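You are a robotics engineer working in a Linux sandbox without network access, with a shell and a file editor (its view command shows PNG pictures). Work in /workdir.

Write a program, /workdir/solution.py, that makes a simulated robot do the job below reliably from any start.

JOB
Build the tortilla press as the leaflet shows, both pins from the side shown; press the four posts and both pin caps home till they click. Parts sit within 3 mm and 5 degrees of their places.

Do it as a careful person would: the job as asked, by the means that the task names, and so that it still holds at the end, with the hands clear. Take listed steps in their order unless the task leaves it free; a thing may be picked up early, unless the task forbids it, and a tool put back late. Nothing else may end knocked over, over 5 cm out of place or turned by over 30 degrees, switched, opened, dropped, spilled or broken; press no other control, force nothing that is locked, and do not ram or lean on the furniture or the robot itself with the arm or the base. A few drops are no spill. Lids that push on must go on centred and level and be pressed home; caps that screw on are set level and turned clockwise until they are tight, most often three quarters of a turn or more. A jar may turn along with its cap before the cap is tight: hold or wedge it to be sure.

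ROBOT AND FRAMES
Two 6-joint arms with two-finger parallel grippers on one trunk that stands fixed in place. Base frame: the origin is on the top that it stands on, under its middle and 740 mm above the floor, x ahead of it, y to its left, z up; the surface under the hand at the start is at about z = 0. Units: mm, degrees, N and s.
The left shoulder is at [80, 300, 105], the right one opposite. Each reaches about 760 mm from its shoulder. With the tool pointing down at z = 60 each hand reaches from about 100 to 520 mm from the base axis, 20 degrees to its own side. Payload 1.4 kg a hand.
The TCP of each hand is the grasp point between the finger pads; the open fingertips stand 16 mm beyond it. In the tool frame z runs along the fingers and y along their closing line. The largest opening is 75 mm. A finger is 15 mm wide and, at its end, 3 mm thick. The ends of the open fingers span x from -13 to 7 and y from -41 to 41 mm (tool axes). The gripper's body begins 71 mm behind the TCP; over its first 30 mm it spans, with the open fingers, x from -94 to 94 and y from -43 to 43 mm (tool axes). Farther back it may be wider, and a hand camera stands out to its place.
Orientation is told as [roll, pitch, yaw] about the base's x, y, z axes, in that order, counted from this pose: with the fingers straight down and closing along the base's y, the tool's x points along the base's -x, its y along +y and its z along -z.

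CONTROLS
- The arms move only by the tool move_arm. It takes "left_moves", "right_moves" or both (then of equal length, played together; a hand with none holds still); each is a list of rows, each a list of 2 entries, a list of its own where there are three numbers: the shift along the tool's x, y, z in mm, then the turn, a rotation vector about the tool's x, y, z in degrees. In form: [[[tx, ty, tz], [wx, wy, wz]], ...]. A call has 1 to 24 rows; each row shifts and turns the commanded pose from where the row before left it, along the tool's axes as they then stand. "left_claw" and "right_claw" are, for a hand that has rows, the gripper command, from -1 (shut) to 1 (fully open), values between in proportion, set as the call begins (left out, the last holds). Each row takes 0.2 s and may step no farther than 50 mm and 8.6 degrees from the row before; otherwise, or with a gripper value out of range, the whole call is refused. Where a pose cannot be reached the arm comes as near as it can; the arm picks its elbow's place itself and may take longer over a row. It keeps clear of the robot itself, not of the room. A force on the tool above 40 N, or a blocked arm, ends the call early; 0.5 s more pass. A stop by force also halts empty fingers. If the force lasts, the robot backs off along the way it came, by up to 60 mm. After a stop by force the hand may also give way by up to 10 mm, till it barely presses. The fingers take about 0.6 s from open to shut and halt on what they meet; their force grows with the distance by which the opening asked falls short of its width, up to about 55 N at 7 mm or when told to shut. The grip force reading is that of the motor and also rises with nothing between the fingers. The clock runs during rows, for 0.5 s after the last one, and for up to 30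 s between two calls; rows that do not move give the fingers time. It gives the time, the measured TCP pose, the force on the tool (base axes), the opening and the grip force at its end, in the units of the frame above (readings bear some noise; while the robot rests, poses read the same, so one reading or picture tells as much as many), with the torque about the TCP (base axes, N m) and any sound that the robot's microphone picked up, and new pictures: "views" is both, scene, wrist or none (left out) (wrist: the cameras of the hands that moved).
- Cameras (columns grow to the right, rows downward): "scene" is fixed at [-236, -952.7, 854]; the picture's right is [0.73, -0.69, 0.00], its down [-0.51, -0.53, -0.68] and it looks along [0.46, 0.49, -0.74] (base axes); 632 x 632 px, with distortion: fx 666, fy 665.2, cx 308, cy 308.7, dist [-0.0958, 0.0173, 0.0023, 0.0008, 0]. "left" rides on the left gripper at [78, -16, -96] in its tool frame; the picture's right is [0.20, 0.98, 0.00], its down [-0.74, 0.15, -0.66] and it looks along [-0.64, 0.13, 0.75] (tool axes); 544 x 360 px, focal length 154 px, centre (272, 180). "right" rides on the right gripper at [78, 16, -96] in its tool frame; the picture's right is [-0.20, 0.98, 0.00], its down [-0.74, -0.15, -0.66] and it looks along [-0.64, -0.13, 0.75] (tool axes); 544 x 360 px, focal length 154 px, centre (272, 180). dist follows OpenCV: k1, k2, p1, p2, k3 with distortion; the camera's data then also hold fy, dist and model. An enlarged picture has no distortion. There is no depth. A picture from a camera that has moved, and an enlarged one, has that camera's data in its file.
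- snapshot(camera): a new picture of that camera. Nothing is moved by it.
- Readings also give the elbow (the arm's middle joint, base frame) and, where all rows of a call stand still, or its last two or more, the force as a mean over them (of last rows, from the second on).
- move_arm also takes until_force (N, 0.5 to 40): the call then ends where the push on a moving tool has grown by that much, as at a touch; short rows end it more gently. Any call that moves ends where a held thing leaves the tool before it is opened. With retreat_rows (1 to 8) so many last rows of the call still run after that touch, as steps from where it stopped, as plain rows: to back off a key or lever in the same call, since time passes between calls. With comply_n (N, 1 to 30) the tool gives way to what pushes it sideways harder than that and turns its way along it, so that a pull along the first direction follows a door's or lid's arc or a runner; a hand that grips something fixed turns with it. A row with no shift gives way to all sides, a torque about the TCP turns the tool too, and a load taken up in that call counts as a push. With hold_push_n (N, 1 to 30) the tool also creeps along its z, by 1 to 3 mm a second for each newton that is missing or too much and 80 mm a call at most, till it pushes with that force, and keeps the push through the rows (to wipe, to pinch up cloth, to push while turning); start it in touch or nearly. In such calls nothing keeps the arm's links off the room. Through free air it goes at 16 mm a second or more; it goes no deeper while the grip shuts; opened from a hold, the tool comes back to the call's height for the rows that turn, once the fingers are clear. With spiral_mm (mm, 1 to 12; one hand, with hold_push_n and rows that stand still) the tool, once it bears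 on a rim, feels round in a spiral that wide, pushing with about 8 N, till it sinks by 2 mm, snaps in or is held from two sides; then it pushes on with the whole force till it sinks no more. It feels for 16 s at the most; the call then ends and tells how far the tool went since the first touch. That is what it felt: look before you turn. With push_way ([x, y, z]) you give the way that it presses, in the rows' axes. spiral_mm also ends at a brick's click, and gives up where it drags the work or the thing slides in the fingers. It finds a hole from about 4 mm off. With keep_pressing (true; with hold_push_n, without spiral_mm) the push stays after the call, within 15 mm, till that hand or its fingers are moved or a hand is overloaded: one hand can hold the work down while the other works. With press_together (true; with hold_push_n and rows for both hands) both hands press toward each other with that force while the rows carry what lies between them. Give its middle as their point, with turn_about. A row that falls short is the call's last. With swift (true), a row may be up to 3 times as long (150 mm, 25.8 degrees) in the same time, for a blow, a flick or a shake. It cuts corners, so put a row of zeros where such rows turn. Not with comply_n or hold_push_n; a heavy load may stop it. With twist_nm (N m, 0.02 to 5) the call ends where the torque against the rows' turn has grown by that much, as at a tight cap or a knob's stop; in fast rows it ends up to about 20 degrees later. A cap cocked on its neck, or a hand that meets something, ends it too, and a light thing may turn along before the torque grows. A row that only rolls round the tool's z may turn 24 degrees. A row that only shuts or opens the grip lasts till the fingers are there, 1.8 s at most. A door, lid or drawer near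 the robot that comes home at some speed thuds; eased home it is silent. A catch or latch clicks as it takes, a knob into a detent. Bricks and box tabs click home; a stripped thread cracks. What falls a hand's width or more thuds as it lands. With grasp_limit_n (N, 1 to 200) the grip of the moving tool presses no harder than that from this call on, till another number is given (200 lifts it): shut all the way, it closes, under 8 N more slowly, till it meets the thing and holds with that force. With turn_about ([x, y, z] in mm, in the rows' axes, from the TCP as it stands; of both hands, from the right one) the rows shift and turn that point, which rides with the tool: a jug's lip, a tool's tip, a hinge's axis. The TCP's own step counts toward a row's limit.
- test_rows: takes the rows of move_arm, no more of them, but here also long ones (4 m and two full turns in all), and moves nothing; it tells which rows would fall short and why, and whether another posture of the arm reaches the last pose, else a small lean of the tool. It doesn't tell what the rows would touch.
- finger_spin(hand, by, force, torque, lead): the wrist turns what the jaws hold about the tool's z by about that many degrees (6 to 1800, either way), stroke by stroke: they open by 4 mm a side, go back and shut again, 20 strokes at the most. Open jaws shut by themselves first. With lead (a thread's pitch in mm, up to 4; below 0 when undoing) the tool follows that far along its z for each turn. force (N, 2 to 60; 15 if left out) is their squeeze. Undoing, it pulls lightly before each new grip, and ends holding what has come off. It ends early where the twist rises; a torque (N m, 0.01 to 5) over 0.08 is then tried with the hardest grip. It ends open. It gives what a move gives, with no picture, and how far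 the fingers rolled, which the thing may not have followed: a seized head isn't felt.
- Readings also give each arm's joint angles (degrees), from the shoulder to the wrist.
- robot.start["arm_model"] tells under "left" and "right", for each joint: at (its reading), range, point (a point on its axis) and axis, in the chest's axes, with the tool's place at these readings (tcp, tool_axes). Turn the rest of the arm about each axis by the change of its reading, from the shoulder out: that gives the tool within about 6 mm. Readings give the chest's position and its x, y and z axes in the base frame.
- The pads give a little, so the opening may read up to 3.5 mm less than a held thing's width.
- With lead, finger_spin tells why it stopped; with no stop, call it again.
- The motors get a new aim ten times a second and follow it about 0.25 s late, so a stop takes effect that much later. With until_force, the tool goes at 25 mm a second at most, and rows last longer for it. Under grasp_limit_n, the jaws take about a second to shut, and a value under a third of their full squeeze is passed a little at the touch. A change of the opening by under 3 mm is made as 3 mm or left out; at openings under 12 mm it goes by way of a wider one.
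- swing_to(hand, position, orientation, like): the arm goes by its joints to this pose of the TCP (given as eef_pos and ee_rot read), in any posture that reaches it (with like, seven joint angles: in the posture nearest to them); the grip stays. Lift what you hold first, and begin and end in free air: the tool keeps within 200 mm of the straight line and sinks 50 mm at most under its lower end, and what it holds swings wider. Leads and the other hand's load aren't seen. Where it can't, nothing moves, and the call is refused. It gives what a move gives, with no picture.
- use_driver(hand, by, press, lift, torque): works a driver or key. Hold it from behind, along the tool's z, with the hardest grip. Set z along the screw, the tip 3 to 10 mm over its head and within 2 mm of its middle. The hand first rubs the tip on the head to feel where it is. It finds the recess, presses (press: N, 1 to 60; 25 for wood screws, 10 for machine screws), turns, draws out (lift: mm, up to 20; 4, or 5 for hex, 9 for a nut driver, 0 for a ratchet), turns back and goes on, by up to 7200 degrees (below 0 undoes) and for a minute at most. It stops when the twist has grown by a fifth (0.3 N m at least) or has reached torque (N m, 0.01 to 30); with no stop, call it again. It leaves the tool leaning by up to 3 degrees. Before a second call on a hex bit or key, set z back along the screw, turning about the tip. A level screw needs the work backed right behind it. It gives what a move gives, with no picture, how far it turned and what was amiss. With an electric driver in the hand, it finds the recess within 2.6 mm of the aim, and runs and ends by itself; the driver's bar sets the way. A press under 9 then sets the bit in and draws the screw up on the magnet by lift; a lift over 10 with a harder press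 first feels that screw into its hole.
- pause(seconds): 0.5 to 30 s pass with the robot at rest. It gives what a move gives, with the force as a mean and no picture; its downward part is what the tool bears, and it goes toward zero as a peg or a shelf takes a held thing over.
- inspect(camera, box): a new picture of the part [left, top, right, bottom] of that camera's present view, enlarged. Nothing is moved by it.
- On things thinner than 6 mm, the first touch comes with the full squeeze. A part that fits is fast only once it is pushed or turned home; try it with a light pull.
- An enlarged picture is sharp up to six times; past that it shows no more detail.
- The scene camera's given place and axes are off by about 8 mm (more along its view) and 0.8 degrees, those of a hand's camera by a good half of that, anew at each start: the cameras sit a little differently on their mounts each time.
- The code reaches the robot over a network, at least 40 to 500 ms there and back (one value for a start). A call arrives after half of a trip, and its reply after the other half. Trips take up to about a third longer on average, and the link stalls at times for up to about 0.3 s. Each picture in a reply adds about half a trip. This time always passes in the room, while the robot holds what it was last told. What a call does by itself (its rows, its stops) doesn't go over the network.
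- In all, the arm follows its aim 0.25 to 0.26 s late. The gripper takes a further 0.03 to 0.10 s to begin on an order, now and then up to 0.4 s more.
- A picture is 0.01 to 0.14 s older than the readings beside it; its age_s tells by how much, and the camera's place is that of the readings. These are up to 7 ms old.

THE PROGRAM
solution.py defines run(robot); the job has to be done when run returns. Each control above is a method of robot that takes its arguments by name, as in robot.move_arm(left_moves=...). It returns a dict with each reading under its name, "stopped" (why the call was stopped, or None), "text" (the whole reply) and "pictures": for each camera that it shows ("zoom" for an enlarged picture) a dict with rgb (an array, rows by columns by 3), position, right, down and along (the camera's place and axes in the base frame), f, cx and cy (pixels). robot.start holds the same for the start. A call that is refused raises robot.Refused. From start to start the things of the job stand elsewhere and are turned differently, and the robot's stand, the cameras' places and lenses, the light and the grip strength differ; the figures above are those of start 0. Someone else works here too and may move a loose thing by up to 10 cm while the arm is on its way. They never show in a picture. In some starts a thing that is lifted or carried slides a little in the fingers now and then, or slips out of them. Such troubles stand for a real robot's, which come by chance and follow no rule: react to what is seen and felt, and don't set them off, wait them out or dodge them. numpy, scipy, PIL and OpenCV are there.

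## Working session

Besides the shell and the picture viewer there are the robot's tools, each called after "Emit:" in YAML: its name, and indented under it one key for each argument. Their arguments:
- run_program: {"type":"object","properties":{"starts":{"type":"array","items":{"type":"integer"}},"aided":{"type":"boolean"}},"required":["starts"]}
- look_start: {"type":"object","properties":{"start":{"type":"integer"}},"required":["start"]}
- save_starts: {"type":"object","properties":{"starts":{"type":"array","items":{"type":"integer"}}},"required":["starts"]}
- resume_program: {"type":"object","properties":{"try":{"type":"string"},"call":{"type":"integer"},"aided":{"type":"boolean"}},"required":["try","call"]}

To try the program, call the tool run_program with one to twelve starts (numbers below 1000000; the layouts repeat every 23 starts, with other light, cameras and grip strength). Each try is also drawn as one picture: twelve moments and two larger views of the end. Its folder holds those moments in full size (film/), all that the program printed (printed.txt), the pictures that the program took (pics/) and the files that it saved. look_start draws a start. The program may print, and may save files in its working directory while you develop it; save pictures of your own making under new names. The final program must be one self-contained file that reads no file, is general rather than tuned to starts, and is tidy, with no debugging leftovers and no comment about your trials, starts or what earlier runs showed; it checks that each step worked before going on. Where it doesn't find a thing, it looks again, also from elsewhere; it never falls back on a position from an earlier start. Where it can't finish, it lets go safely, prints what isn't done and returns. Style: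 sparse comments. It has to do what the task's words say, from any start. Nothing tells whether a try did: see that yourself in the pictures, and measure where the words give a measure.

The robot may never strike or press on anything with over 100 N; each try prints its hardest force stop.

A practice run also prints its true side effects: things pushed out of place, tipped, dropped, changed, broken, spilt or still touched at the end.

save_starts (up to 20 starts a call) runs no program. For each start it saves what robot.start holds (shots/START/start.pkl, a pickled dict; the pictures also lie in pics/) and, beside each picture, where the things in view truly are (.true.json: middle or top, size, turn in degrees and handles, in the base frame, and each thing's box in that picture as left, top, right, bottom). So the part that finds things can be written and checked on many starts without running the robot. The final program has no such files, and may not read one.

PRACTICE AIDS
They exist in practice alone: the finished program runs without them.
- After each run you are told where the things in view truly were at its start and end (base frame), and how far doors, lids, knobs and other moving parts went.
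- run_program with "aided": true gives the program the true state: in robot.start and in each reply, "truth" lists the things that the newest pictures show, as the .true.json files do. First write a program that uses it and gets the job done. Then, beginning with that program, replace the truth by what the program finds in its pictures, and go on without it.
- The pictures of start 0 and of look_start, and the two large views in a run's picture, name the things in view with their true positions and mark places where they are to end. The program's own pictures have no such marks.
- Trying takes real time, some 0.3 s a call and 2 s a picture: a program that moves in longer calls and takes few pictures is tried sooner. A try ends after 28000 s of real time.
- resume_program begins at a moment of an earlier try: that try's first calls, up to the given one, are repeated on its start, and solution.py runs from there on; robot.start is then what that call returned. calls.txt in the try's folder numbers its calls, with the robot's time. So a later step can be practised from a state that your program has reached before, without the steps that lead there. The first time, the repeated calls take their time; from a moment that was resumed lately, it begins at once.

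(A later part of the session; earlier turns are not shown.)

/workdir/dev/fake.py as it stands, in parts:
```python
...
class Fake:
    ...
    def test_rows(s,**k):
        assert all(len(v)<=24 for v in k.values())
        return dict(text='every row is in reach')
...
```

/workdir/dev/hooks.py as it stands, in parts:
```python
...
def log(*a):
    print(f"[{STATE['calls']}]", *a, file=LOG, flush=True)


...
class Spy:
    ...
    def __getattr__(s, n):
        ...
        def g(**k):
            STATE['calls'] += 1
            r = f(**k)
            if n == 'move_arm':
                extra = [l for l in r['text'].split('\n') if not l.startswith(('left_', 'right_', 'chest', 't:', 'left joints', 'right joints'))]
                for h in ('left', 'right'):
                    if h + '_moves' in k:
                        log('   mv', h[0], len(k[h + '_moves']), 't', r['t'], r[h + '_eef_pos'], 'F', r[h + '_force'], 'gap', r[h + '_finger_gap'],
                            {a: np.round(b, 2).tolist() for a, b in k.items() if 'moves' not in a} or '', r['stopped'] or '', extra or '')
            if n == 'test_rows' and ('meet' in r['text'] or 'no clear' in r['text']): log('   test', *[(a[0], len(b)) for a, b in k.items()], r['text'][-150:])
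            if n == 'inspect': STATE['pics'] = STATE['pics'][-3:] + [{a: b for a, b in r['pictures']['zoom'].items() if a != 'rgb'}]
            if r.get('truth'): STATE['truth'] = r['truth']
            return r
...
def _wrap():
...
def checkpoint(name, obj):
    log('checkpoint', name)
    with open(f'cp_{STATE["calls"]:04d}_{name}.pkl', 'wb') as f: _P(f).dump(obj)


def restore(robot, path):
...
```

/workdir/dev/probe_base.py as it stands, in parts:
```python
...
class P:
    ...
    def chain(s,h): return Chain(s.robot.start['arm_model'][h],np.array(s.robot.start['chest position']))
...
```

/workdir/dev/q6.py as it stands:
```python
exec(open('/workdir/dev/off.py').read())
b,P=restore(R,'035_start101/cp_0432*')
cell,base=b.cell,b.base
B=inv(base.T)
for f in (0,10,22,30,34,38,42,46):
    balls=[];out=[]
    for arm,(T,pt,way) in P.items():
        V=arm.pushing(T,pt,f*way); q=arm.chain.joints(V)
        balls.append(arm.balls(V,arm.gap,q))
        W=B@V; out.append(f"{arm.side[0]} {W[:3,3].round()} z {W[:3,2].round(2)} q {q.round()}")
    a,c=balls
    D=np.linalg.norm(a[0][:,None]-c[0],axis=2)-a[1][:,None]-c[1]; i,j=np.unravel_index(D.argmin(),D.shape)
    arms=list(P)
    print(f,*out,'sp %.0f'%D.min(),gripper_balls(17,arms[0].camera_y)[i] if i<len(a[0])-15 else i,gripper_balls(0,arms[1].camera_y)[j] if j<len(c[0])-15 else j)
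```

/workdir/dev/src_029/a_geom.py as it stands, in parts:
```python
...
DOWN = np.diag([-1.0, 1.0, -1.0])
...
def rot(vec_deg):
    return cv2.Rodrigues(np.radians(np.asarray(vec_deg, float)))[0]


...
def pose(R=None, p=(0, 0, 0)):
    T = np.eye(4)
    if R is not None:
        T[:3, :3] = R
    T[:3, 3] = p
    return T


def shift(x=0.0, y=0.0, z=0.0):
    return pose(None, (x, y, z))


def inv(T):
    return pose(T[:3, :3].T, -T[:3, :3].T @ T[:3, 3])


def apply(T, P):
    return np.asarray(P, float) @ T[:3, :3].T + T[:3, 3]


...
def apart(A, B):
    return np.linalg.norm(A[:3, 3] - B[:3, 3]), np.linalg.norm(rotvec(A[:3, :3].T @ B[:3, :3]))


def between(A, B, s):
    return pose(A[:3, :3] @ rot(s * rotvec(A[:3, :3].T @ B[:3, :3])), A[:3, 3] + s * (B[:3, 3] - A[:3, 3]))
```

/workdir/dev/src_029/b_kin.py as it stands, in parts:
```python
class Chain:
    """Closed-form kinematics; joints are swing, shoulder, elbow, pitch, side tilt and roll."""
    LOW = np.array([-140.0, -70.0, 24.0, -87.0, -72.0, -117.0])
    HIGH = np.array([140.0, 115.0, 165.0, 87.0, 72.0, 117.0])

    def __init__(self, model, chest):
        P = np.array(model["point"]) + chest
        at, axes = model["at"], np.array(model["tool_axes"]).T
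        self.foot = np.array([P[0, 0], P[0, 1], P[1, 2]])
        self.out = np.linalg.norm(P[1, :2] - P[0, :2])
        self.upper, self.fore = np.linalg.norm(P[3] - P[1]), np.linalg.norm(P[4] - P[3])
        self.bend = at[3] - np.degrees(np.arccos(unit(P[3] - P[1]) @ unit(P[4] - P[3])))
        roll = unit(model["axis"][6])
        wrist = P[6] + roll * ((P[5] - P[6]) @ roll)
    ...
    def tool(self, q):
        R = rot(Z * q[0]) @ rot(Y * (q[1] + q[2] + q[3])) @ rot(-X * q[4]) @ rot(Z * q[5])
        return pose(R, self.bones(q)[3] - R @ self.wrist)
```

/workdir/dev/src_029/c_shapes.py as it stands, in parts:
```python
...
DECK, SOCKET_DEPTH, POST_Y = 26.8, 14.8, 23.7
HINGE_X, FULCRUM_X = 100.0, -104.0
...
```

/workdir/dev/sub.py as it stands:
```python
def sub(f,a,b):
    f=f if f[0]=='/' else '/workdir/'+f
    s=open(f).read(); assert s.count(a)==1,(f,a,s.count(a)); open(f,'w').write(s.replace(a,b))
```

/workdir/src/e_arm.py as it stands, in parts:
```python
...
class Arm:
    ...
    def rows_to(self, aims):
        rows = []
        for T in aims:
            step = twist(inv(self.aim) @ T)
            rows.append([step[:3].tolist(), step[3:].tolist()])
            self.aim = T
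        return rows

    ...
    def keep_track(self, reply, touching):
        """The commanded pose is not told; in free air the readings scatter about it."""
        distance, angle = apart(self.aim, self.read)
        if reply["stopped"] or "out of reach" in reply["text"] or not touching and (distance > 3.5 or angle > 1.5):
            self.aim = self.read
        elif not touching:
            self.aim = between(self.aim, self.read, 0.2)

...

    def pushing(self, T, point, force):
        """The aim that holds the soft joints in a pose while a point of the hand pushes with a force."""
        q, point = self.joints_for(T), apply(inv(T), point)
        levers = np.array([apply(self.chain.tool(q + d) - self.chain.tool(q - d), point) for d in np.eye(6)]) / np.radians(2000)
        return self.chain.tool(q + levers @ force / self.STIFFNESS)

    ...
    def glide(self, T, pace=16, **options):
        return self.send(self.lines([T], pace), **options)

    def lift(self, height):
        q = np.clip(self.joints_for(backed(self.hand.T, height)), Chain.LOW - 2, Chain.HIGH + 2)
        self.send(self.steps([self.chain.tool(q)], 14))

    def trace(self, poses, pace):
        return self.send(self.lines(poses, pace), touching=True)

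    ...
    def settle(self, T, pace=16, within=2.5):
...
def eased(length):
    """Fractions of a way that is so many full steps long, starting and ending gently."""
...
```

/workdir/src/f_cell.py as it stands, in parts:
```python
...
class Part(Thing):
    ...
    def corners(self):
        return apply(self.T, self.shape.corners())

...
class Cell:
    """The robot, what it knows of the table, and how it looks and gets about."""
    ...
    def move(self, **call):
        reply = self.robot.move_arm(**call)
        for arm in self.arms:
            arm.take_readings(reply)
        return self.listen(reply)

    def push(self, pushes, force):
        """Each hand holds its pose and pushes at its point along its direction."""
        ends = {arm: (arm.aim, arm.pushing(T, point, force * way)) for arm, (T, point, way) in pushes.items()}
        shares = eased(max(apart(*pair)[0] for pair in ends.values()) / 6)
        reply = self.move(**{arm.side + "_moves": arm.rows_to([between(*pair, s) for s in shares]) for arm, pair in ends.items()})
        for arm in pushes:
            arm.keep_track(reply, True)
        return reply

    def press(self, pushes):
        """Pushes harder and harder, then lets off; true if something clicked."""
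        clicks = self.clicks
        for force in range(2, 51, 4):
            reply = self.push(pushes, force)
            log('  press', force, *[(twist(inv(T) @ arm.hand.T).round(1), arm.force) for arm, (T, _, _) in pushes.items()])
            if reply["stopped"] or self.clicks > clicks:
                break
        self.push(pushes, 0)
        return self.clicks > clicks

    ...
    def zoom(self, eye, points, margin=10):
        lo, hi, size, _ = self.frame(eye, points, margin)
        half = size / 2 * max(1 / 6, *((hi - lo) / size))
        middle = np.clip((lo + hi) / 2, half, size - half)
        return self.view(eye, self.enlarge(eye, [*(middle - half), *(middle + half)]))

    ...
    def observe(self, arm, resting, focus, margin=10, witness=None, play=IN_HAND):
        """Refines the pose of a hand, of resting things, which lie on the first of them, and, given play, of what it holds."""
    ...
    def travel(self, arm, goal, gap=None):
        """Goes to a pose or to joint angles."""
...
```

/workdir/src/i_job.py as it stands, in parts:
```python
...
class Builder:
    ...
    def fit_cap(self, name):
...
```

```bash
cd /workdir && ls runs | tr '\n' ' ' | cut -c1-1500; echo; cat dev/sm.py; grep -h "TRIAL" runs/035*/log.txt | head -20; grep -h "   test" runs/0{29,30}*/log.txt | cut -c1-220 | sed 's/^\[[0-9]*\]//' | sort | uniq -c | sort -rn | head -8; grep -h "out of reach" runs/0{29,30,35}*/log.txt | cut -c1-420 | head -8
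```

```text
002_start1 004_start11 005_start11 005_start20 006_start22 007_start13 008_start14 008_start21 009_start13 010_start13 011_start13 012_start13 013_start13 014_start13 014_start9 015_start13 016_start13 017_start13 018_start13 019_start13 020_start13 021_start13 022_start28 022_start35 023_start36 024_start37 024_start38 024_start39 025_start48 025_start49 025_start59 025_start61 026_start23 026_start24 026_start29 026_start44 026_start45 027_start46 027_start47 027_start52 027_start55 027_start58 027_start60 027_start67 027_start68 028_start67 029_start60 029_start67 029_start71 029_start72 029_start73 029_start74 029_start76 029_start77 029_start79 029_start80 029_start82 029_start84 030_start101 030_start104 030_start108 030_start109 030_start110 030_start111 030_start112 030_start113 030_start114 030_start92 030_start93 030_start98 031_start101 032_start101 033_start101 034_start101 035_start101 

import re,sys,glob
# per run: calls per stage, press forces, troubles
for f in sorted(glob.glob('/workdir/runs/'+sys.argv[1]+'*/log.txt')):
    L=open(f).read().split('\n'); out=[]; last=None; p=None; low=1
    for l in L:
        m=re.match(r'\[(\d+)\]\s+(\S+)\s*(.*)',l)
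        if not m: continue
        n,k,rest=int(m[1]),m[2],m[3]
        if k in('checkpoint','END'):
            if last and n>last[0]: out.append(f"{last[1].replace('fit_','')[:4]}:{n-last[0]}"+(f'@{p}' if p else ''))
            last=(n,rest); p=None
        if k=='press': p=rest.split()[0]
        if k=='TROUBLE': out.append('!!')
        if k=='mv' and 'left the tool' in rest: out.append('slip')
        if k=='mv' and 'thud' in rest: out.append('thud')
        if k=='mv' and 'force' in rest: out.append('STOP')
        if k=='mv' and 'out of reach' in rest and out[-1:]!=['refused']: out.append('refused')
    print(f.split('start')[1].split('/')[0],*out)
[441] TRIAL 30 10 2.5 0 0.1 2.7 F -24.4 moved -0.5 23.2 -21.0  
[447] TRIAL 30 10 2.5 1 -2.1 2.7 F -4.8 moved 0.0 3.0 3.8 stopped in row 5 (right hand): the arm was blocked (hand on something outside); the commanded pose is now the measured one 
[454] TRIAL 30 10 2.5 2 -1.1 -0.5 F -2.4 moved -0.4 5.8 3.9 stopped in row 5 (right hand): the arm was blocked; the commanded pose is now the measured one 
[461] TRIAL 30 10 2.5 3 2.0 -0.5 F -6.2 moved 0.6 -0.1 1.7 stopped in row 3 (left hand): the force on the tool passed its limit at 40 N (the readings are from after the stop) (hand on the other arm); the commanded pose is now the measured one 
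[468] TRIAL 30 10 2.5 4 0.3 -2.8 F -6.2 moved 0.8 -1.0 3.7 stopped in row 5 (left hand): the force on the tool passed its limit at 40 N (the readings are from after the stop) (hand on the other arm); the commanded pose is now the measured one 
[476] TRIAL 30 10 2.5 5 1.5 0.2 F -5.6 moved 0.6 -5.0 5.0 stopped in row 12 (left hand): the arm was blocked (hand on the other arm); the commanded pose is now the measured one 
[483] TRIAL 30 10 2.5 6 -1.0 1.7 F -27.6 moved 0.0 13.7 -9.3  
[488] TRIAL 30 10 2.5 7 -1.2 -0.3 F -2.8 moved 0.5 -3.1 4.2 stopped in row 6 (left hand): the force on the tool passed its limit at 40 N (the readings are from after the stop) (hand on the other arm); the commanded pose is now the measured one 
[494] TRIAL 30 10 2.5 8 -2.2 -0.6 F -2.4 moved 0.0 -2.8 3.0 stopped in row 7 (left hand): the arm was blocked (arm near the other arm); the commanded pose is now the measured one 
[501] TRIAL 30 10 2.5 9 -1.8 -1.4 F -4.5 moved 0.1 1.1 2.9 stopped in row 3 (left hand): the arm was blocked (arm near the other arm); the commanded pose is now the measured one 
[509] TRIAL 30 10 2.5 10 1.5 -1.3 F -4.6 moved 0.0 0.7 3.2 stopped in row 2 (left hand): the arm was blocked (arm near the other arm); the commanded pose is now the measured one 
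[516] TRIAL 30 10 2.5 11 -0.1 2.9 F -1.2 moved 1.0 -0.4 3.4 stopped in row 5 (left hand): the arm was blocked (hand on the other arm); the commanded pose is now the measured one 
[523] TRIAL 30 10 2.5 12 2.8 1.3 F -32.5 moved -3.1 -0.3 3.2  STUCK
      3     test ('r', 1)  mm and 1.0 degrees; no clear posture reaches the last pose from here; it does with the tool turned by [-11.0, -8.0, 6.0] degrees about the base axes)
      3     test ('l', 1)  mm and 30.0 degrees; no clear posture reaches the last pose from here; it does with the tool turned by [1.0, 12.0, -9.0] degrees about the base axes)
      2     test ('r', 1) mm and 95.0 degrees; no clear posture reaches the last pose from here; it does with the tool turned by [-10.0, -8.0, 7.0] degrees about the base axes)
      2     test ('r', 1) mm and 92.0 degrees; no clear posture reaches the last pose from here; it does with the tool turned by [-11.0, -8.0, 6.0] degrees about the base axes)
      2     test ('r', 1) mm and 90.0 degrees; no clear posture reaches the last pose from here; it does with the tool turned by [-4.0, -15.0, 0.0] degrees about the base axes)
      2     test ('r', 1) mm and 90.0 degrees; no clear posture reaches the last pose from here; it does with the tool turned by [-11.0, -8.0, 6.0] degrees about the base axes)
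      2     test ('r', 1) mm and 88.0 degrees; no clear posture reaches the last pose from here; it does with the tool turned by [-12.0, -8.0, 5.0] degrees about the base axes)
      2     test ('r', 1) mm and 85.0 degrees; no clear posture reaches the last pose from here; it does with the tool turned by [-12.0, -8.0, 4.0] degrees about the base axes)
[346]    mv r 5 t 562.9 [324.9, -268.9, 187.1] F [-2.2, -0.7, -2.8] gap 0.0   ['right hand out of reach, approached as far as the arm can: row 5 (row 5: joint 4 at its end (1 is at the shoulder); short by 5.0 mm and 0.0 degrees)']
[383]    mv l 5 t 592.7 [337.0, 58.4, 110.9] F [0.0, 0.5, -0.9] gap 45.9   ['left hand out of reach, approached as far as the arm can: row 5 (row 5: joint 4 at its end (1 is at the shoulder); short by 5.0 mm and 0.0 degrees)']
[128]    mv r 5 t 204.9 [168.7, -488.4, 141.9] F [1.8, -1.7, 0.5] gap 0.0   ['right hand out of reach, approached as far as the arm can: row 4 (row 4: joint 4 at its end (1 is at the shoulder); short by 5.0 mm and 0.0 degrees)']
[704]    mv l 5 t 718.8 [189.9, -322.9, 96.6] F [-3.2, 26.3, -2.4] gap 16.8   ['right hand out of reach, approached as far as the arm can: row 3 (row 3: joint 4 at its end (1 is at the shoulder); short by 3.0 mm and 1.0 degrees)']
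[704]    mv r 5 t 718.8 [168.4, -439.6, 92.7] F [-3.8, -21.3, 3.2] gap 0.0   ['right hand out of reach, approached as far as the arm can: row 3 (row 3: joint 4 at its end (1 is at the shoulder); short by 3.0 mm and 1.0 degrees)']
[705]    mv l 21 t 719.9 [189.7, -323.4, 97.7] F [2.6, 14.2, 3.0] gap 16.8   ['right hand out of reach, approached as far as the arm can: row 2 (row 2: joint 4 at its end (1 is at the shoulder); short by 6.0 mm and 1.0 degrees)']
[705]    mv r 21 t 719.9 [167.5, -438.4, 91.5] F [-2.8, -24.2, 6.7] gap 0.0   ['right hand out of reach, approached as far as the arm can: row 2 (row 2: joint 4 at its end (1 is at the shoulder); short by 6.0 mm and 1.0 degrees)']
[706]    mv l 23 t 720.9 [189.8, -323.6, 97.8] F [1.4, 17.6, 0.7] gap 16.8   ['right hand out of reach, approached as far as the arm can: row 2 (row 2: joint 4 at its end (1 is at the shoulder); short by 8.0 mm and 2.0 degrees)']
```

```bash
cd /workdir && cat dev/fake.py dev/off.py; cat runs/028*/printed.txt | cut -c1-400 | head -40
```

```text
exec(open('/workdir/dev/off.py').read())
def truth(s):
    T=[];seen=set()
    for c in ['scene','left','right']:
        for t in json.load(open(f'/workdir/shots/{s}/pics/000_{c}.true.json'))['things']:
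            k=(t['name'],tuple(t['centre']))
            if k not in seen: seen.add(k); T.append(t)
    N={t['name']:t for t in T}
    if 'tortilla press leaflet' not in N: T.append(dict(name='tortilla press leaflet',centre=[602,N['press base']['centre'][1]-30,0],yaw=-90))
    if 'pin board' not in N:
        p=max([t for t in T if t['name']=='hinge pin'],key=lambda t:t['centre'][0]); T.append(dict(name='pin board',centre=[p['centre'][0]-.5,p['centre'][1]+4,0],yaw=p['yaw']-90))
    return T
class Fake:
    Refused=Exception
    def __init__(s,n):
        s.start=pickle.load(open(f'/workdir/shots/{n}/start.pkl','rb')); s.r=dict(s.start); s.r.update(text='heard: snap',stopped=None); s.n=0
        s.T={h:pose(Rotation.from_euler('xyz',s.r[h+'_ee_rot'],degrees=True).as_matrix()@DOWN,s.r[h+'_eef_pos']) for h in ('left','right')}
    def test_rows(s,**k):
        assert all(len(v)<=24 for v in k.values())
        return dict(text='every row is in reach')
    def move_arm(s,**k):
        s.n+=1
        for h in s.T:
            for t,w in k.get(h+'_moves',[]):
                assert np.linalg.norm(t)<=50 and np.linalg.norm(w)<=8.6,(t,w)
                s.T[h]=s.T[h]@pose(rot(w),t)
            if h+'_claw' in k: s.r[h+'_finger_gap']=max(37.5*(k[h+'_claw']+1),17.5*bool(s.cell.arms[h=='right'].held or 20<s.r[h+'_finger_gap']<50))
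            s.r[h+'_eef_pos']=s.T[h][:3,3].tolist(); s.r[h+'_ee_rot']=Rotation.from_matrix(s.T[h][:3,:3]@DOWN).as_euler('xyz',degrees=True).tolist()
        return dict(s.r)
def world(s):
    cell=Cell(Fake(s)); cell.robot.cell=cell; from_truth(cell,truth(s)); return cell
Cell.observe=lambda *a,**k: None
Cell.witness=lambda *a,**k: None
Builder.check_grip=lambda *a: None
solve=Planner.solve; PLANS=[]
def solve2(self):
    r=solve(self); PLANS.append((self.total,r)); return r
Planner.solve=solve2
def short(s):
    a,b=s.source[1]@s.grasp.T,s.target[1]@s.grasp.T
    return f"{s.arm.side[0]}{tilt_of(a)*np.sign(a[2,0]+1e-6):.0f}>{tilt_of(b)*np.sign(b[2,0]+1e-6):.0f}"
Builder.holds=staticmethod(lambda arm: True)
if __name__=='__main__':
  for s in map(int,sys.argv[1:]):
    cell=world(s); b=Builder(cell); b.base=cell.named('base')[0]; b.survey.run=lambda *a,**k: None; out=[]; t0=time.time(); S={}
    cell.keep_in_sight(apply(b.base.T, [(x, y, 50) for x in range(-130, 131, 20) for y in range(-100, 101, 25)]))
    def ideal(name,seat):
        for t in cell.arms: t.held=None
        p=b.find(name); p.T=b.base.T@seat; p.built=True; p.parent=b.base; p.floor=None
        if name=='pin': b.pins[seat[0,3]]=p
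    for n,(w,h,x) in POSTS.items():
        for side,p in zip((1,-1),cell.named(n)): cell.things.remove(p); b.base.shape=b.base.shape.joined(p.shape,shift(x,side*POST_Y,12))
    for name,bar in BARS.items():
      for n,f,i in [(name,b.lay,bar.seat),('pin',b.fit_pin,shift(bar.x,-55,bar.z)),('cap',b.fit_cap,shift(bar.x,41.7,bar.z)),('rev',b.review,None)]:
        PLANS.clear(); e=''
        try: f(name)
        except Missing: e='(unseen)'; b.pins.setdefault(bar.x,Part('pin',KINDS['pin'].shape,b.base.T@shift(bar.x,-55,bar.z),b.base))
        except IndexError: e='(unseen)'
        except Trouble as x:
            e='!!'+str(x)+'@'+','.join(str(fr.name) for fr in traceback.extract_tb(x.__traceback__)[-3:])
            if i is not None: ideal(n,i)
        B=PLANS.pop(0) if n=='cap' and PLANS else None
        if n!='rev' or e: out.append(n+' '+(f'{PLANS[0][0]:.0f} '+','.join(map(short,PLANS[0][1])) if PLANS else '')+(' b'+short(B[1][0]).split('>')[0] if n=='cap' and not e else '')+e)
    print(s,b.base.T[:2,3].round(),[int(q[0]) for q in cell.rests.values()],f'{time.time()-t0:.0f}s',' | '.join(out),flush=True)
import sys,glob,json,os
os.makedirs('/tmp/off',exist_ok=True); os.chdir('/tmp/off')
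exec(compile(''.join(open(f).read() for f in sorted(glob.glob('/workdir/src/*.py')))+open('/workdir/dev/hooks.py').read(),'all','exec'))
class R: start={}; Refused=Exception
```

```bash
cd /workdir && cut -c1-330 runs/028*/log.txt | head -14; grep -h "would meet" runs/035*/log.txt | cut -c1-400 | head -3; python3 dev/sm.py 029; python3 dev/sm.py 030
```

```text
[133] left 32 c1.5 tilt 22 [  70. -136.   19.] [-91.  42.  69.  73. -23. 104.] [(27, 117), (55, 117), (33, 234), (10, 155)] True True | left hand would fall short: row 1 (row 1: joint 6 at its end (1 is at the shoulder); short by 320.0 mm and 91.0 degrees; no clear posture reaches the  : row 20, 21, 22, 23 (row 20: 
[135] left 32 c1.4 tilt 15 [  99. -143.   20.] [-90.  42.  68.  72. -16. 104.] [(39, 117), (66, 117), (33, 234), (7, 151)] True True | left hand would fall short: row 1 (row 1: joint 6 at its end (1 is at the shoulder); short by 310.0 mm and 90.0 degrees; no clear posture reaches the  : row 11, 19, 20, 21, 22, 23 (
[137] left 32 c0.4 tilt 15 [  69. -136.   20.] [-94.  40.  72.  69. -17. 100.] [(20, 117), (48, 117), (34, 234), (12, 155)] False False | left hand would fall short: row 1 (row 1: joint 6 at its end (1 is at the shoulder); short by 319.0 mm and 91.0 degrees; another posture of the arm re every row is in reach
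[139] left 32 c0.2 tilt 15 [  37. -128.   20.] [-98.  38.  75.  67. -17.  96.] [(18, 165), (39, 196), (35, 234), (20, 195)] False False | left hand would fall short: row 1 (row 1: joint 6 at its end (1 is at the shoulder); short by 330.0 mm and 92.0 degrees; another posture of the arm re every row is in reach
[141] left 32 c1.5 tilt 15 [ 102. -144.   20.] [-89.  42.  68.  72. -16. 104.] [(43, 117), (70, 117), (33, 234), (9, 151)] True True |  : row 11, 12, 13, 14, 15, 16, 
[143] left 32 c0.9 tilt 7 [  98. -143.   20.] [-93.  40.  73.  67.  -9. 101.] [(33, 157), (59, 117), (34, 234), (6, 155)] True True |  : row 19, 20, 21, 22, 23 (row 
[145] left 32 c0.1 tilt 7 [  68. -135.   20.] [-97.  38.  75.  66.  -9.  97.] [(15, 157), (41, 117), (34, 234), (14, 155)] False False |  every row is in reach
[147] left 32 c0.0 tilt 7 [  36. -127.   20.] [-101.   37.   77.   64.   -9.   92.] [(18, 201), (27, 244), (35, 234), (22, 195)] False False |  every row is in reach
[149] left 32 c0.2 tilt 7 [ 101. -144.   20.] [-92.  40.  72.  67.  -9. 101.] [(37, 157), (64, 117), (34, 234), (9, 155)] True True |  : row 19, 20, 21, 22, 23 (row 
[151] left 32 c0.1 tilt 0 [  97. -143.   20.] [-96.  38.  76.  64.  -2.  97.] [(27, 157), (53, 157), (34, 234), (8, 155)] True True |  : row 19, 20, 21, 22, 23 (row 
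[153] left 32 c0.0 tilt 0 [  67. -135.   20.] [-100.   37.   78.   63.   -2.   93.] [(15, 161), (34, 244), (35, 234), (15, 155)] False False |  every row is in reach
[155] left 32 c2.7 tilt 0 [  35. -127.   21.] [-104.   37.   79.   63.   -2.   89.] [(17, 206), (10, 244), (35, 234), (24, 195)] False False |  every row is in reach
[157] left 32 c0.0 tilt 0 [ 100. -143.   20.] [-95.  38.  76.  64.  -2.  98.] [(31, 157), (58, 157), (34, 234), (10, 155)] True True |  : row 19, 20, 21, 22, 23 (row 
[159] left 32 c0.0 tilt 7 [  96. -142.   20.] [-99.  38.  79.  61.   5.  95.] [(22, 157), (39, 244), (35, 234), (10, 155)] True True |  : row 19, 20, 21, 22, 23 (row 
[439]    mv l 5 t 605.6 [437.4, 34.2, 68.5] F [-3.8, 30.3, -2.6] gap 16.8   ['left hand out of reach, approached as far as the arm can: row 3 (row 3: the arm would meet the other arm; short by 4.0 mm and 1.0 degrees)']
[439]    mv r 5 t 605.6 [443.8, -57.6, 74.7] F [9.8, -24.4, 4.8] gap 0.0   ['left hand out of reach, approached as far as the arm can: row 3 (row 3: the arm would meet the other arm; short by 4.0 mm and 1.0 degrees)']
[444]    mv l 14 t 612.4 [438.6, 36.9, 68.5] F [3.5, 26.0, 0.9] gap 16.8   ['left hand out of reach, approached as far as the arm can: row 3 (row 3: the arm would meet the other arm; short by 3.0 mm and 1.0 degrees)']
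60 post:60@18 post:60@14 post:62@6 post:50@14 lay:42 pin:42 cap:63@34 revi:10 lay:55 pin:60 cap:95@18 revi:10 lay:2
67 post:47@6 post:60@14 post:95@22 post:61@18 lay:56 pin:62 cap:60@26 revi:9 lay:58 pin:61 cap:66@26 revi:9 lay:2
71 post:53@22 post:48@14 slip !! post:19 post:59@22 slip !! refused post:62 post:60@18 lay:33 pin:55 cap:62@22 revi:9 lay:45 pin:38 cap:60@18 revi:9 lay:2
72 post:56@18 post:74@18 post:54@14 post:57@22 lay:61 pin:38 cap:74@18 revi:10 lay:55 pin:47 cap:80@30 revi:10 lay:2
73 post:66@22 post:62@22 post:64@22 post:75@18 lay:38 pin:38 cap:66@26 revi:9 lay:32 pin:39 cap:75@22 revi:9 lay:2
74 post:63@14 post:73@14 slip !! post:29 post:50@18 post:51@14 lay:67 pin:36 cap:62@22 revi:9 lay:36 pin:39 cap:62@30 revi:9 lay:2
76 post:65@10 post:75@14 post:46@18 post:69@14 lay:53 pin:48 cap:74@26 revi:9 lay:36 !! pin:112 revi:5 lay:16 cap:67@22 revi:9 lay:2
77 post:59@14 post:48@14 post:60@22 post:46@14 lay:30 pin:40 cap:59@18 revi:9 lay:32 pin:34 !! cap:41 cap:103@26 revi:10 lay:3
79 post:60@18 post:68@18 post:47@14 post:95@10 refused lay:64 pin:40 cap:80@26 revi:10 lay:51 pin:43 cap:84@26 revi:10 lay:2
80 post:69@26 !! post:26 post:52@22 post:43@22 post:48@10 lay:42 pin:43 cap:83@30 revi:9 lay:34 pin:39 cap:81@26 revi:9 lay:2
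82 post:82@14 post:73@14 post:47@10 post:45@14 lay:40 pin:36 cap:65@30 revi:9 lay:39 pin:42 cap:61@18 revi:9 lay:2
84 post:72@18 post:59@6 post:62@18 post:44@10 lay:34 pin:47 cap:69@26 revi:10 lay:45 pin:41 cap:62@30 revi:9 lay:2
101 post:59@14 post:73@14 post:25@14 post:48@18 lay:48 pin:42 cap:65@34 !! !! revi:385
104 post:39@10 post:39@10 slip !! refused post:26 post:61@18 post:64@22 lay:32 pin:51 cap:58@14 revi:11 lay:39 pin:42 cap:114@22 revi:10 lay:2
108 post:67@10 post:83@26 post:45@14 post:45@18 lay:57 pin:41 cap:67@34 revi:9 lay:36 pin:39 cap:70@18 revi:9 lay:2
109 post:54@22 post:48@10 slip !! post:45 post:43@22 post:67@14 lay:38 pin:43 cap:66@18 revi:10 lay:32 pin:37 cap:64@18 revi:10 lay:2
110 post:41@18 post:76@14 post:42@10 post:75@18 lay:37 pin:42 cap:64@14 revi:9 lay:42 pin:39 cap:72@30 revi:9 lay:2
111 post:47@10 post:58@14 post:69@18 post:47@10 lay:39 pin:40 cap:64@22 revi:9 lay:43 pin:41 cap:86@34 revi:13 lay:2
112 post:66@18 post:46@18 post:58@18 post:62@18 lay:36 pin:39 cap:62@26 revi:9 lay:41 pin:43 cap:66@22 revi:9 lay:2
113 post:46@10 post:59@10 slip !! post:57 post:108@22 post:62@22 lay:55 pin:58 cap:72@26 revi:9 lay:54 pin:57 cap:61@18 revi:9 lay:2
114 post:46@18 post:67@14 !! post:42 post:45@14 slip !! post:38 post:72@14 lay:55 pin:39 cap:64@34 revi:10 lay:37 pin:36 cap:68@30 revi:14 lay:2
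92 !! post:91 post:58@14 post:75@14 post:47@14 post:48@30 lay:34 pin:45 cap:73@18 revi:11 lay:40 pin:43 refused !! slip thud cap:132@34 !! cap:160 cap:69@34 revi:10 lay:2
93 post:52@22 post:55@18 post:79@22 post:60@18 lay:62 pin:58 cap:61@22 revi:9 lay:70 pin:70 cap:62@30 revi:9 lay:2
98 post:44@18 post:65@14 post:63@18 post:41@6 lay:36 pin:37 cap:64@22 revi:10 lay:41 pin:40 cap:75@18 revi:10 lay:2
```

```bash
cd /workdir && for r in runs/029_* runs/030_*; do echo -n "${r#runs/} "; awk '/checkpoint fit_cap/{c=1} /checkpoint review/{c=0} c&&/\] plan /{s=$0; sub(/^.*plan /,"",s); gsub(/ to \[[^]]*\]/,"",s); gsub(/[0-9.]+s /,"",s); printf "%s ;; ", s}' $r/log.txt | sed 's/w[0-9]*\/[0-9]* tilt //g' | cut -c1-230; echo; done | grep -v '^$'
```

```text
029_start60 pin 7.1 | r 10>10 ;; cap 16.2 | r 0>0 | l -40>-41 ;; cap 9.2 | l -40>-41 ;; pin 7.1 | r 10>10 ;; cap 16.2 | r 0>0 | l -40>-40 ;; cap 9.5 | l -40>-46 ;; 
029_start67 pin 7.1 | l 10>10 ;; cap 18.2 | r 0>-15 | r -40>-40 ;; cap 8.7 | r -40>-40 ;; pin 7.1 | l -11>-11 ;; cap 18.2 | r 0>-30 | r -40>-40 ;; cap 8.7 | r -40>-40 ;; 
029_start71 pin 7.1 | r 11>11 ;; cap 17.4 | r 0>0 | l -45>-48 ;; cap 10.5 | l -45>-48 ;; pin 7.1 | r -11>-11 ;; cap 16.2 | r 0>0 | l -40>-40 ;; cap 9.2 | l -40>-40 ;; 
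029_start72 pin 7.4 | r 21>21 ;; cap 19.0 | r -15>-15 | l -45>-46 ;; cap 9.7 | l -45>-46 ;; pin 7.1 | r 10>10 ;; cap 19.7 | r -15>-30 | l -45>-45 ;; cap 10.1 | l -40>-41 ;; 
029_start73 pin 7.5 | r 21>21 ;; cap 20.4 | r -40>-40 | l 30>30 ;; cap 18.7 | r 0>-45 | l -40>-41 ;; cap 10.3 | l -40>-41 ;; pin 7.1 | r 10>10 ;; cap 17.7 | r 0>-30 | l -40>-41 ;; cap 9.4 | l -40>-40 ;; 
029_start74 pin 7.4 | r 21>21 ;; cap 18.7 | r 0>-45 | l -45>-46 ;; cap 10.2 | l -45>-46 ;; pin 7.1 | r 10>10 ;; cap 17.5 | r 0>-45 | l -40>-40 ;; cap 9.1 | l -40>-40 ;; 
029_start76 pin 7.4 | r 21>21 ;; cap 17.5 | r 0>-30 | l -40>-42 ;; cap 9.9 | l -40>-42 ;; pin 7.1 | r 10>10 ;; cap 16.7 | r 0>-30 | l -40>-40 ;; cap 9.3 | l -40>-40 ;; 
029_start77 pin 7.1 | r 10>10 ;; cap 17.8 | r 0>0 | l -45>-50 ;; cap 10.4 | l -45>-50 ;; pin 7.2 | r -11>-11 ;; cap 16.2 | r 0>0 | l -40>-40 ;; pin 7.2 | r -11>-11 ;; cap 17.3 | r 0>0 | l -40>-40 ;; cap 9.5 | l -35>-45 ;; 
029_start79 pin 7.4 | r 19>19 ;; cap 19.5 | r 0>-15 | l -45>-47 ;; cap 10.1 | l -45>-47 ;; pin 7.1 | r 10>10 ;; cap 19.0 | r 0>-30 | l -40>-40 ;; cap 8.8 | l -40>-40 ;; 
029_start80 pin 7.4 | r 19>19 ;; cap 19.5 | r 0>-30 | l -50>-50 ;; cap 9.8 | l -50>-51 ;; pin 7.1 | r 10>10 ;; cap 17.2 | r 0>-30 | l -40>-40 ;; cap 14.6 | l 30>32 ;; 
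029_start82 pin 7.3 | r 19>19 ;; cap 18.9 | r 0>-30 | l -40>-42 ;; cap 11.1 | l -45>-46 ;; pin 7.1 | r 10>10 ;; cap 17.2 | r 0>-30 | l -40>-40 ;; cap 9.3 | l -40>-40 ;; 
029_start84 pin 7.1 | r 11>11 ;; cap 16.5 | r 0>0 | l -40>-40 ;; cap 9.4 | l -40>-40 ;; pin 7.1 | r 10>10 ;; cap 16.1 | r 1>0 | l -40>-40 ;; cap 9.1 | l -40>-40 ;; 
030_start101 pin 7.3 | r -14>-14 ;; cap 16.6 | r 0>-15 | l -40>-40 ;; cap 9.0 | l -40>-40 ;; 
030_start104 pin 7.2 | r -14>-14 ;; cap 18.6 | r -30>0 | l -45>-60 ;; cap 11.2 | l -45>-60 ;; pin 7.2 | r -14>-14 ;; cap 18.6 | r -30>0 | l -45>-45 ;; cap 10.2 | l -45>-45 ;; 
030_start108 pin 7.5 | r 21>21 ;; cap 18.9 | r 0>-45 | l -45>-46 ;; cap 10.5 | l -45>-46 ;; pin 7.1 | r 10>10 ;; cap 17.5 | r 0>-45 | l -40>-40 ;; cap 9.0 | l -40>-40 ;; 
030_start109 pin 7.3 | r -18>-18 ;; cap 16.8 | r 0>-30 | l -40>-40 ;; cap 9.3 | l -40>-40 ;; pin 7.1 | r 10>10 ;; cap 16.8 | r 0>-30 | l -40>-40 ;; cap 9.3 | l -40>-40 ;; 
030_start110 pin 7.1 | r -11>-11 ;; cap 16.5 | r 0>0 | l -40>-46 ;; cap 9.5 | l -40>-46 ;; pin 7.1 | r -11>-11 ;; cap 16.1 | r 0>0 | l -40>-40 ;; cap 9.1 | l -40>-40 ;; 
030_start111 pin 7.2 | r 11>11 ;; cap 16.5 | r 0>-15 | l -40>-40 ;; cap 9.0 | l -40>-40 ;; pin 7.1 | r 10>10 ;; cap 16.5 | r 0>-15 | l -40>-40 ;; cap 9.2 | l -40>-40 ;; 
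030_start112 pin 7.1 | r 10>10 ;; cap 16.6 | r 0>0 | l -40>-41 ;; cap 9.6 | l -40>-41 ;; pin 7.1 | r 10>10 ;; cap 16.1 | r 0>0 | l -40>-40 ;; cap 9.2 | l -40>-40 ;; 
030_start113 pin 7.1 | l 10>10 ;; cap 17.8 | r 0>-15 | r -40>-40 ;; cap 8.7 | r -40>-40 ;; pin 7.1 | l -11>-11 ;; cap 18.2 | r 0>-30 | r -40>-40 ;; cap 8.9 | r -40>-40 ;; 
030_start114 pin 7.2 | r -14>-14 ;; cap 16.9 | r 0>-30 | l -40>-40 ;; cap 9.4 | l -40>-40 ;; pin 7.1 | r 10>10 ;; cap 16.9 | r 0>-30 | l -40>-40 ;; cap 9.4 | l -40>-40 ;; 
030_start92 pin 7.3 | r -18>-18 ;; cap 18.7 | r -15>0 | l -45>-60 ;; cap 11.6 | l -45>-60 ;; pin 7.3 | r -14>-14 ;; cap 20.2 | r -30>0 | l -55>-56 ;; cap 10.9 | l -55>-56 ;; pin 7.3 | r -14>-14 ;; cap 27.4 | r -30>0 | r 0>0 | l -55>-60 ;; pin
030_start93 pin 7.2 | r -14>-14 ;; cap 16.4 | r 0>-15 | l -40>-40 ;; cap 9.1 | l -40>-40 ;; pin 7.1 | r 10>10 ;; cap 16.4 | r 0>-15 | l -40>-40 ;; cap 9.0 | l -40>-40 ;; 
030_start98 pin 7.3 | r -18>-18 ;; cap 18.7 | r -15>0 | l -45>-60 ;; cap 11.6 | l -45>-60 ;; pin 7.2 | r -14>-14 ;; cap 16.9 | r -15>0 | l -40>-46 ;; cap 9.6 | l -40>-46 ;; 
```

```bash
cd /workdir && python3 dev/q6.py; grep -n "press" runs/030_start101/log.txt | tail -10 | cut -c1-250; grep -n "  press" runs/029_start60/log.txt | sed -n 15,32p | cut -c1-250
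```

```text
0 l [105.  58.  66.] z [-0.01 -0.65 -0.76] q [-25.  30.  83.  47. -37.  55.] r [108. -56.  66.] z [ 0.13  0.13 -0.98] q [25. 36. 71. 63.  4. 56.] sp 36 [-92.  -30.5 -45.    0. ] [ 78.  16. -96.  18.]
10 l [107.  35.  78.] z [-0.03 -0.74 -0.68] q [-26.  30.  83.  43. -42.  55.] r [113. -27.  76.] z [ 0.14  0.27 -0.95] q [25. 36. 71. 59. 11. 58.] sp 19 [-83. -33. -68.  11.] [ 78.  16. -96.  18.]
22 l [107.   9.  96.] z [-0.06 -0.82 -0.57] q [-27.  30.  83.  39. -49.  55.] r [116.   6.  92.] z [ 0.14  0.42 -0.89] q [26. 36. 70. 54. 18. 60.] sp -7 [-60.   24.5 -33.    0. ] [ -7.  33. -68.  11.]
30 l [105.  -7. 109.] z [-0.09 -0.86 -0.5 ] q [-27.  30.  83.  36. -54.  55.] r [116.  26. 105.] z [ 0.14  0.52 -0.84] q [27. 36. 70. 51. 24. 61.] sp -8 [-45.    8.5 -22.    0. ] [ -7.   0. -68.  11.]
34 l [104. -14. 115.] z [-0.11 -0.88 -0.47] q [-27.  30.  82.  34. -56.  55.] r [115.  35. 112.] z [ 0.13  0.57 -0.81] q [27. 36. 70. 49. 26. 62.] sp -14 [-45.   16.5 -68.   11. ] [ -7.  33. -68.  11.]
38 l [102. -21. 122.] z [-0.13 -0.89 -0.43] q [-28.  30.  82.  33. -59.  55.] r [115.  44. 120.] z [ 0.12  0.61 -0.78] q [27. 36. 70. 48. 29. 62.] sp -15 [-45.   16.5 -68.   11. ] [ -7.  33. -68.  11.]
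42 l [100. -28. 129.] z [-0.15 -0.91 -0.39] q [-28.  30.  82.  31. -61.  55.] r [113.  53. 127.] z [ 0.11  0.65 -0.75] q [27. 36. 70. 46. 32. 63.] sp -19 [-44.   0. -90.  31.] [ -7.  33. -68.  11.]
46 l [ 98. -34. 137.] z [-0.17 -0.92 -0.36] q [-28.  30.  82.  30. -63.  55.] r [112.  61. 136.] z [ 0.1   0.69 -0.72] q [28. 36. 70. 44. 34. 63.] sp -22 [-44.   0. -90.  31.] [ -7.  33. -68.  11.]
390:[433]   press 2 (array([-0.2, -0.9,  0.2, -0.1,  0.4, -0.3]), array([-1.8,  4.2, -0.1])) (array([ 1.3,  1.8,  0.4, -0.3,  0.1, -0.1]), array([ 3.7, -0.7,  0.5]))
393:[434]   press 6 (array([-1.7, -0.8,  1.1, -0.1,  0.1, -0.1]), array([1.9, 4.5, 1.7])) (array([ 1.3,  2. ,  0.4, -0.5,  0.4, -0.1]), array([ 6. , -2.5,  1.3]))
396:[435]   press 10 (array([-2.5, -1.2,  1.4,  0.2, -0.1, -0.1]), array([1.8, 8.2, 2. ])) (array([ 2.2,  3.4,  0.3, -0.8,  0.5, -0.2]), array([ -5.9, -10.7,  -2.5]))
399:[436]   press 14 (array([-3.4, -1.5,  2.2,  0.3, -0.2, -0.1]), array([-5.5, 13.5, -1.5])) (array([ 2.5,  4.1,  0.3, -1. ,  0.7, -0.4]), array([ -6. , -14.4,  -3.3]))
402:[437]   press 18 (array([-4.5, -1.7,  2.3,  0.3, -0.7, -0. ]), array([ 0.1, 13.7,  2.5])) (array([ 3.5,  5.5,  0. , -1.2,  0.9, -0.6]), array([ -5. , -16.4,  -1.4]))
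405:[438]   press 22 (array([-5.4, -2. ,  2.7,  0.5, -0.9,  0.1]), array([ 4.9, 15.9,  3.6])) (array([ 4. ,  6. ,  0.3, -1.5,  1. , -1. ]), array([ -2.9, -18.3,   0.3]))
408:[439]   press 26 (array([-6.3, -2. ,  3. ,  0.6, -1.2,  0.2]), array([ 2.2, 19.6,  1. ])) (array([ 4.9,  6.9,  0.4, -1.7,  1.3, -1.2]), array([ -6. , -24.5,  -2. ]))
411:[440]   press 30 (array([-8.1, -2. ,  2.8,  0.7, -1.4,  0.2]), array([-5.1, 24.9, -1.6])) (array([ 5.7,  7.8, -0.3, -2.1,  1.5, -1.2]), array([  3.9, -21. ,   0. ]))
414:[441]   press 34 (array([-8.6, -2.7,  4.2,  0.8, -1.6,  0.3]), array([-7. , 29.3, -3.9])) (array([ 6.6, 10.3, -1.5, -2.7,  1.8, -1.5]), array([  1.9, -25. ,   0.5]))
425:[454] TROUBLE the base is not seen where it was expected ['attempt:2279', 'g:2480', 'review:2096', 'look_at_press:2001', 'observe2:2364', 'observe:1002']
278:[314]   press 14 (array([-1.8,  0.9,  2.2, -0.4, -0.4, -0. ]), array([ 0.1,  2.9, 14.3]))
401:[452]   press 2 (array([-0.2,  1.2, -1. ,  0. , -0.2,  0.2]), array([ 0.1,  0.8, -1.8])) (array([-0.3,  1.7,  1.7, -0.3,  0.2, -0.2]), array([ 0.1, -0.7, -0.5]))
404:[453]   press 6 (array([-1.8,  0.8,  1. ,  0.2, -0.6,  0.3]), array([3.2, 2.3, 0.8])) (array([ 0.5,  2.7,  1.5, -0.8,  0.3, -0.2]), array([ 2.6, -2.4,  2. ]))
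407:[454]   press 10 (array([-3.7,  0.6,  1.5,  0.4, -0.7,  0.3]), array([-5.9,  9.6, -3.8])) (array([ 1.2,  3.6,  0.7, -1.1,  0.4, -0.1]), array([ 2. , -7.4, -1.7]))
410:[455]   press 14 (array([-4.6,  0.2,  1.6,  0.4, -1. ,  0.5]), array([-3.6, 12.3, -3.1])) (array([ 1.5,  4.4,  0.7, -1.3,  0.4, -0.8]), array([ 1.6, -9.1,  1.3]))
413:[456]   press 18 (array([-5.1,  0. ,  2.5,  0.6, -1.4,  0.5]), array([-6.3, 14.4, -3.4])) (array([ 1.5,  5.1,  1.2, -1.5,  0.6, -0.7]), array([  0.6, -13.2,   0.6]))
416:[457]   press 22 (array([-6.2, -0.7,  2.7,  0.6, -1.7,  0.6]), array([ 1.5, 15.9, -1.9])) (array([ 1.4,  6.4,  0.9, -1.7,  0.6, -1. ]), array([ -2. , -17.2,   0.2]))
419:[458]   press 26 (array([-7. , -0.8,  2.8,  0.5, -1.9,  0.7]), array([ 5.1, 18.5,  1.1])) (array([ 2.6,  6.6,  1.8, -1.8,  0.8, -1.2]), array([  0.4, -19.3,  -0.1]))
422:[459]   press 30 (array([-7.9, -1.3,  3.6,  0.7, -2. ,  0.7]), array([-6. , 26.3, -4.6])) (array([ 2.6,  7.8,  1.1, -2.2,  0.9, -1.6]), array([ -6. , -26. ,  -1.2]))
425:[460]   press 34 (array([-9. , -1.5,  4.1,  0.7, -2.2,  0.9]), array([-5.3, 29.3, -5.7])) (array([ 3.7,  9.4,  0.7, -2.5,  1. , -1.9]), array([  5.5, -23.9,   0.9]))
600:[676]   press 2 (array([-0.3,  0.1,  0.3,  0.2, -0.2, -0.2]), array([1.1, 0.7, 3.2])) (array([ 0.3, -0.5,  0.3,  0.2,  0. , -0.1]), array([1.9, 0. , 0.5]))
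603:[677]   press 6 (array([-1.1, -0.4,  0.6,  0.5, -0.4, -0.4]), array([-2.2,  5.9,  2.4])) (array([-0.5,  0.5,  0.1,  0.2, -0.2, -0.2]), array([-2.3, -9.8, -2.7]))
606:[678]   press 10 (array([-2.1, -1.3,  0.3,  0.7, -0.8, -0.5]), array([-0.5,  8.8,  2.5])) (array([-1. ,  0.9,  0.6, -0.2, -0.6, -0.2]), array([ -1.9, -10.2,  -0.4]))
609:[679]   press 14 (array([-3.2, -1.5,  0.2,  0.9, -1. , -0.6]), array([-1.2, 13.6, -2.8])) (array([-1.2,  1.9,  0.3, -0.2, -0.7, -0.3]), array([  1.1, -10.6,   2.6]))
612:[680]   press 18 (array([-4.1, -1.7,  0.4,  0.8, -1.3, -0.6]), array([-2.3, 11.4,  1.6])) (array([-2.1,  3.4,  0. , -0.6, -0.8, -0.6]), array([ -1.3, -18.6,  -1.6]))
```

```bash
cd /workdir && cp -r src dev/src_030 && cat dev/sub.py && cat > /tmp/e1.py <<'EOF'
exec(open('/workdir/dev/sub.py').read())
sub('src/e_arm.py','''    def pushing(self, T, point, force):
        """The aim that holds the soft joints in a pose while a point of the hand pushes with a force."""''','''    def loaded(self, T, point, force):
        """The angles to ask of the soft joints so that they hold a pose while a point of the hand pushes with a force."""''')
sub('src/e_arm.py','''        return self.chain.tool(q + levers @ force / self.STIFFNESS)''','''        return q + levers @ force / self.STIFFNESS''')
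sub('src/e_arm.py','''Chain.LOW - 2, Chain.HIGH + 2)''','''*Chain.ENDS)''')
sub('src/b_kin.py','''    HIGH = np.array([140.0, 115.0, 165.0, 87.0, 72.0, 117.0])
''','''    HIGH = np.array([140.0, 115.0, 165.0, 87.0, 72.0, 117.0])
    ENDS = LOW - (2, 2, 2, 0.5, 12, 0.5), HIGH + (2, 2, 2, 0.5, 12, 0.5)
''')
sub('src/f_cell.py','''        """Each hand holds its pose and pushes at its point along its direction."""
        ends = {arm: (arm.aim, arm.pushing(T, point, force * way)) for arm, (T, point, way) in pushes.items()}
        shares = eased(max(apart(*pair)[0] for pair in ends.values()) / 6)
        reply = self.move(**{arm.side + "_moves": arm.rows_to([between(*pair, s) for s in shares]) for arm, pair in ends.items()})
        for arm in pushes:
            arm.keep_track(reply, True)
        return reply
''','''        """Each hand holds its pose and pushes at its point along its direction; true if the robot does so."""
        ends = {arm: (arm.aim, arm.chain.tool(np.clip(arm.loaded(T, point, force * way), *Chain.ENDS))) for arm, (T, point, way) in pushes.items()}
        shares = eased(min(max(apart(*pair)[0] for pair in ends.values()) / 6, 20))
        rows = {arm.side + "_moves": arm.rows_to([between(*pair, s) for s in shares]) for arm, pair in ends.items()}
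        if force > 20 and "fall short" in self.robot.test_rows(**rows)["text"]:
            for arm in pushes:
                arm.aim = ends[arm][0]
            return False
        reply = self.move(**rows)
        for arm in pushes:
            arm.keep_track(reply, True)
        return not reply["stopped"]
''')
sub('src/f_cell.py','''            reply = self.push(pushes, force)
''','''            going = self.push(pushes, force)
''')
sub('src/f_cell.py','''            if reply["stopped"] or self.clicks > clicks:''','''            if not going or self.clicks > clicks:''')
EOF
python3 /tmp/e1.py && cat > dev/m7.py <<'EOF'
class Done(BaseException): pass
def push_pose(yaw, lean, low, spin=0):
    tip = np.array([(x, side * 3, 16) for x in (6, -6.5) for side in (-1, 1)])
    R = rot(X * lean) @ rot(Z * yaw) @ DOWN
    centre = R @ (0, 0, 16)
    return pose(rot(Y * spin)) @ pose(R, (-centre[0], -8 - (tip @ R[1]).max(), -low - centre[2]))
def flat_pose(yaw, lean, touch, spin=0):
    R = rot(X * lean) @ rot(Z * yaw) @ DOWN
    return pose(rot(Y * spin)) @ pose(R, (0, -8, 0)) @ shift(*np.negative(touch))
def trials(b, pushes, families, seed):
    cell, base = b.cell, b.base
    (arm, pa), (backer, pb) = pushes.items()
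    rng = np.random.default_rng(seed)
    home = shift(HINGE_X, -POST_Y - 15.6, 57)
    for name, G, n, spread in families:
        here = inv(base.T @ home) @ backer.hand.T
        if apart(here, G)[1] > 8:
            backer.trace([base.T @ shift(0, -12) @ home @ here, base.T @ shift(0, -30, 40) @ home @ here], 12)
            cell.travel(backer, base.T @ shift(0, -30, 40) @ home @ G, 0)
        backer.settle(base.T @ shift(0, -12) @ home @ G, 8)
        for i in range(n):
            if i % 6 == 0:
                base.doubt = np.array([2, 2, 0.2, 0.15, 0.15, 1.0])
                cell.observe(backer, [base], b.pins[HINGE_X].corners(), 70)
            dx, dz = rng.uniform(-1, 1, 2) * spread
            T = base.T @ shift(dx, 0, dz) @ home @ G
            backer.trace([shift(*-8 * base.T[:3, 1]) @ T, T], 8)
            P = {arm: pa, backer: (T, apply(base.T @ home, (dx, -8, 0)), pb[2])}
            got = 0
            for f in (24, 32, 36, 40, 44):
                if not cell.push(P, f): break
                got, F, sink = f, (arm.force[1], backer.force[1]), (inv(base.T) @ backer.hand.T - inv(base.T) @ T)[:3, 3].round(1)
            if i == 0: cell.zoom(backer, b.pins[HINGE_X].corners()[:24], 15); cell.zoom(None, b.pins[HINGE_X].corners()[:24], 15)
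            cell.push(P, 0)
            before = arm.read
            backer.glide(shift(*-12 * base.T[:3, 1]) @ T, 8, touching=True)
            moved = (arm.read - before)[:3, 3] @ base.T[:3, 1]
            log('TRIAL', name, i, round(dx, 1), round(dz, 1), 'f', got, *([F, sink] if got else []), 'moved', round(moved, 1), arm.force[1], backer.force[1], 'STUCK' * int(moved < -2.5))
            if moved < -2.5 or not got: print('stuck', name, i); raise Done
    raise Done
def run(robot):
    _wrap()
    b, name = restore(robot, '030_start101/cp_0380*')
    def press(cell, pushes):
        checkpoint('press', (b, pushes))
        trials(b, pushes, FAMILIES(), 1)
    Cell.press = press
    try: b.fit_cap(name)
    except Done: pass
def FAMILIES(): return [('old', push_pose(30, 10, 2.5), 36, 3)]
EOF
sed -i "s/if n == 'test_rows' and ('meet' in r\['text'\] or 'no clear' in r\['text'\])/if n == 'test_rows' and ('meet' in r['text'] or 'no clear' in r['text'] or len(k) > 1)/" dev/hooks.py; sh dev/b.sh m7
```

```text
def sub(f,a,b):
    f=f if f[0]=='/' else '/workdir/'+f
    s=open(f).read(); assert s.count(a)==1,(f,a,s.count(a)); open(f,'w').write(s.replace(a,b))
```

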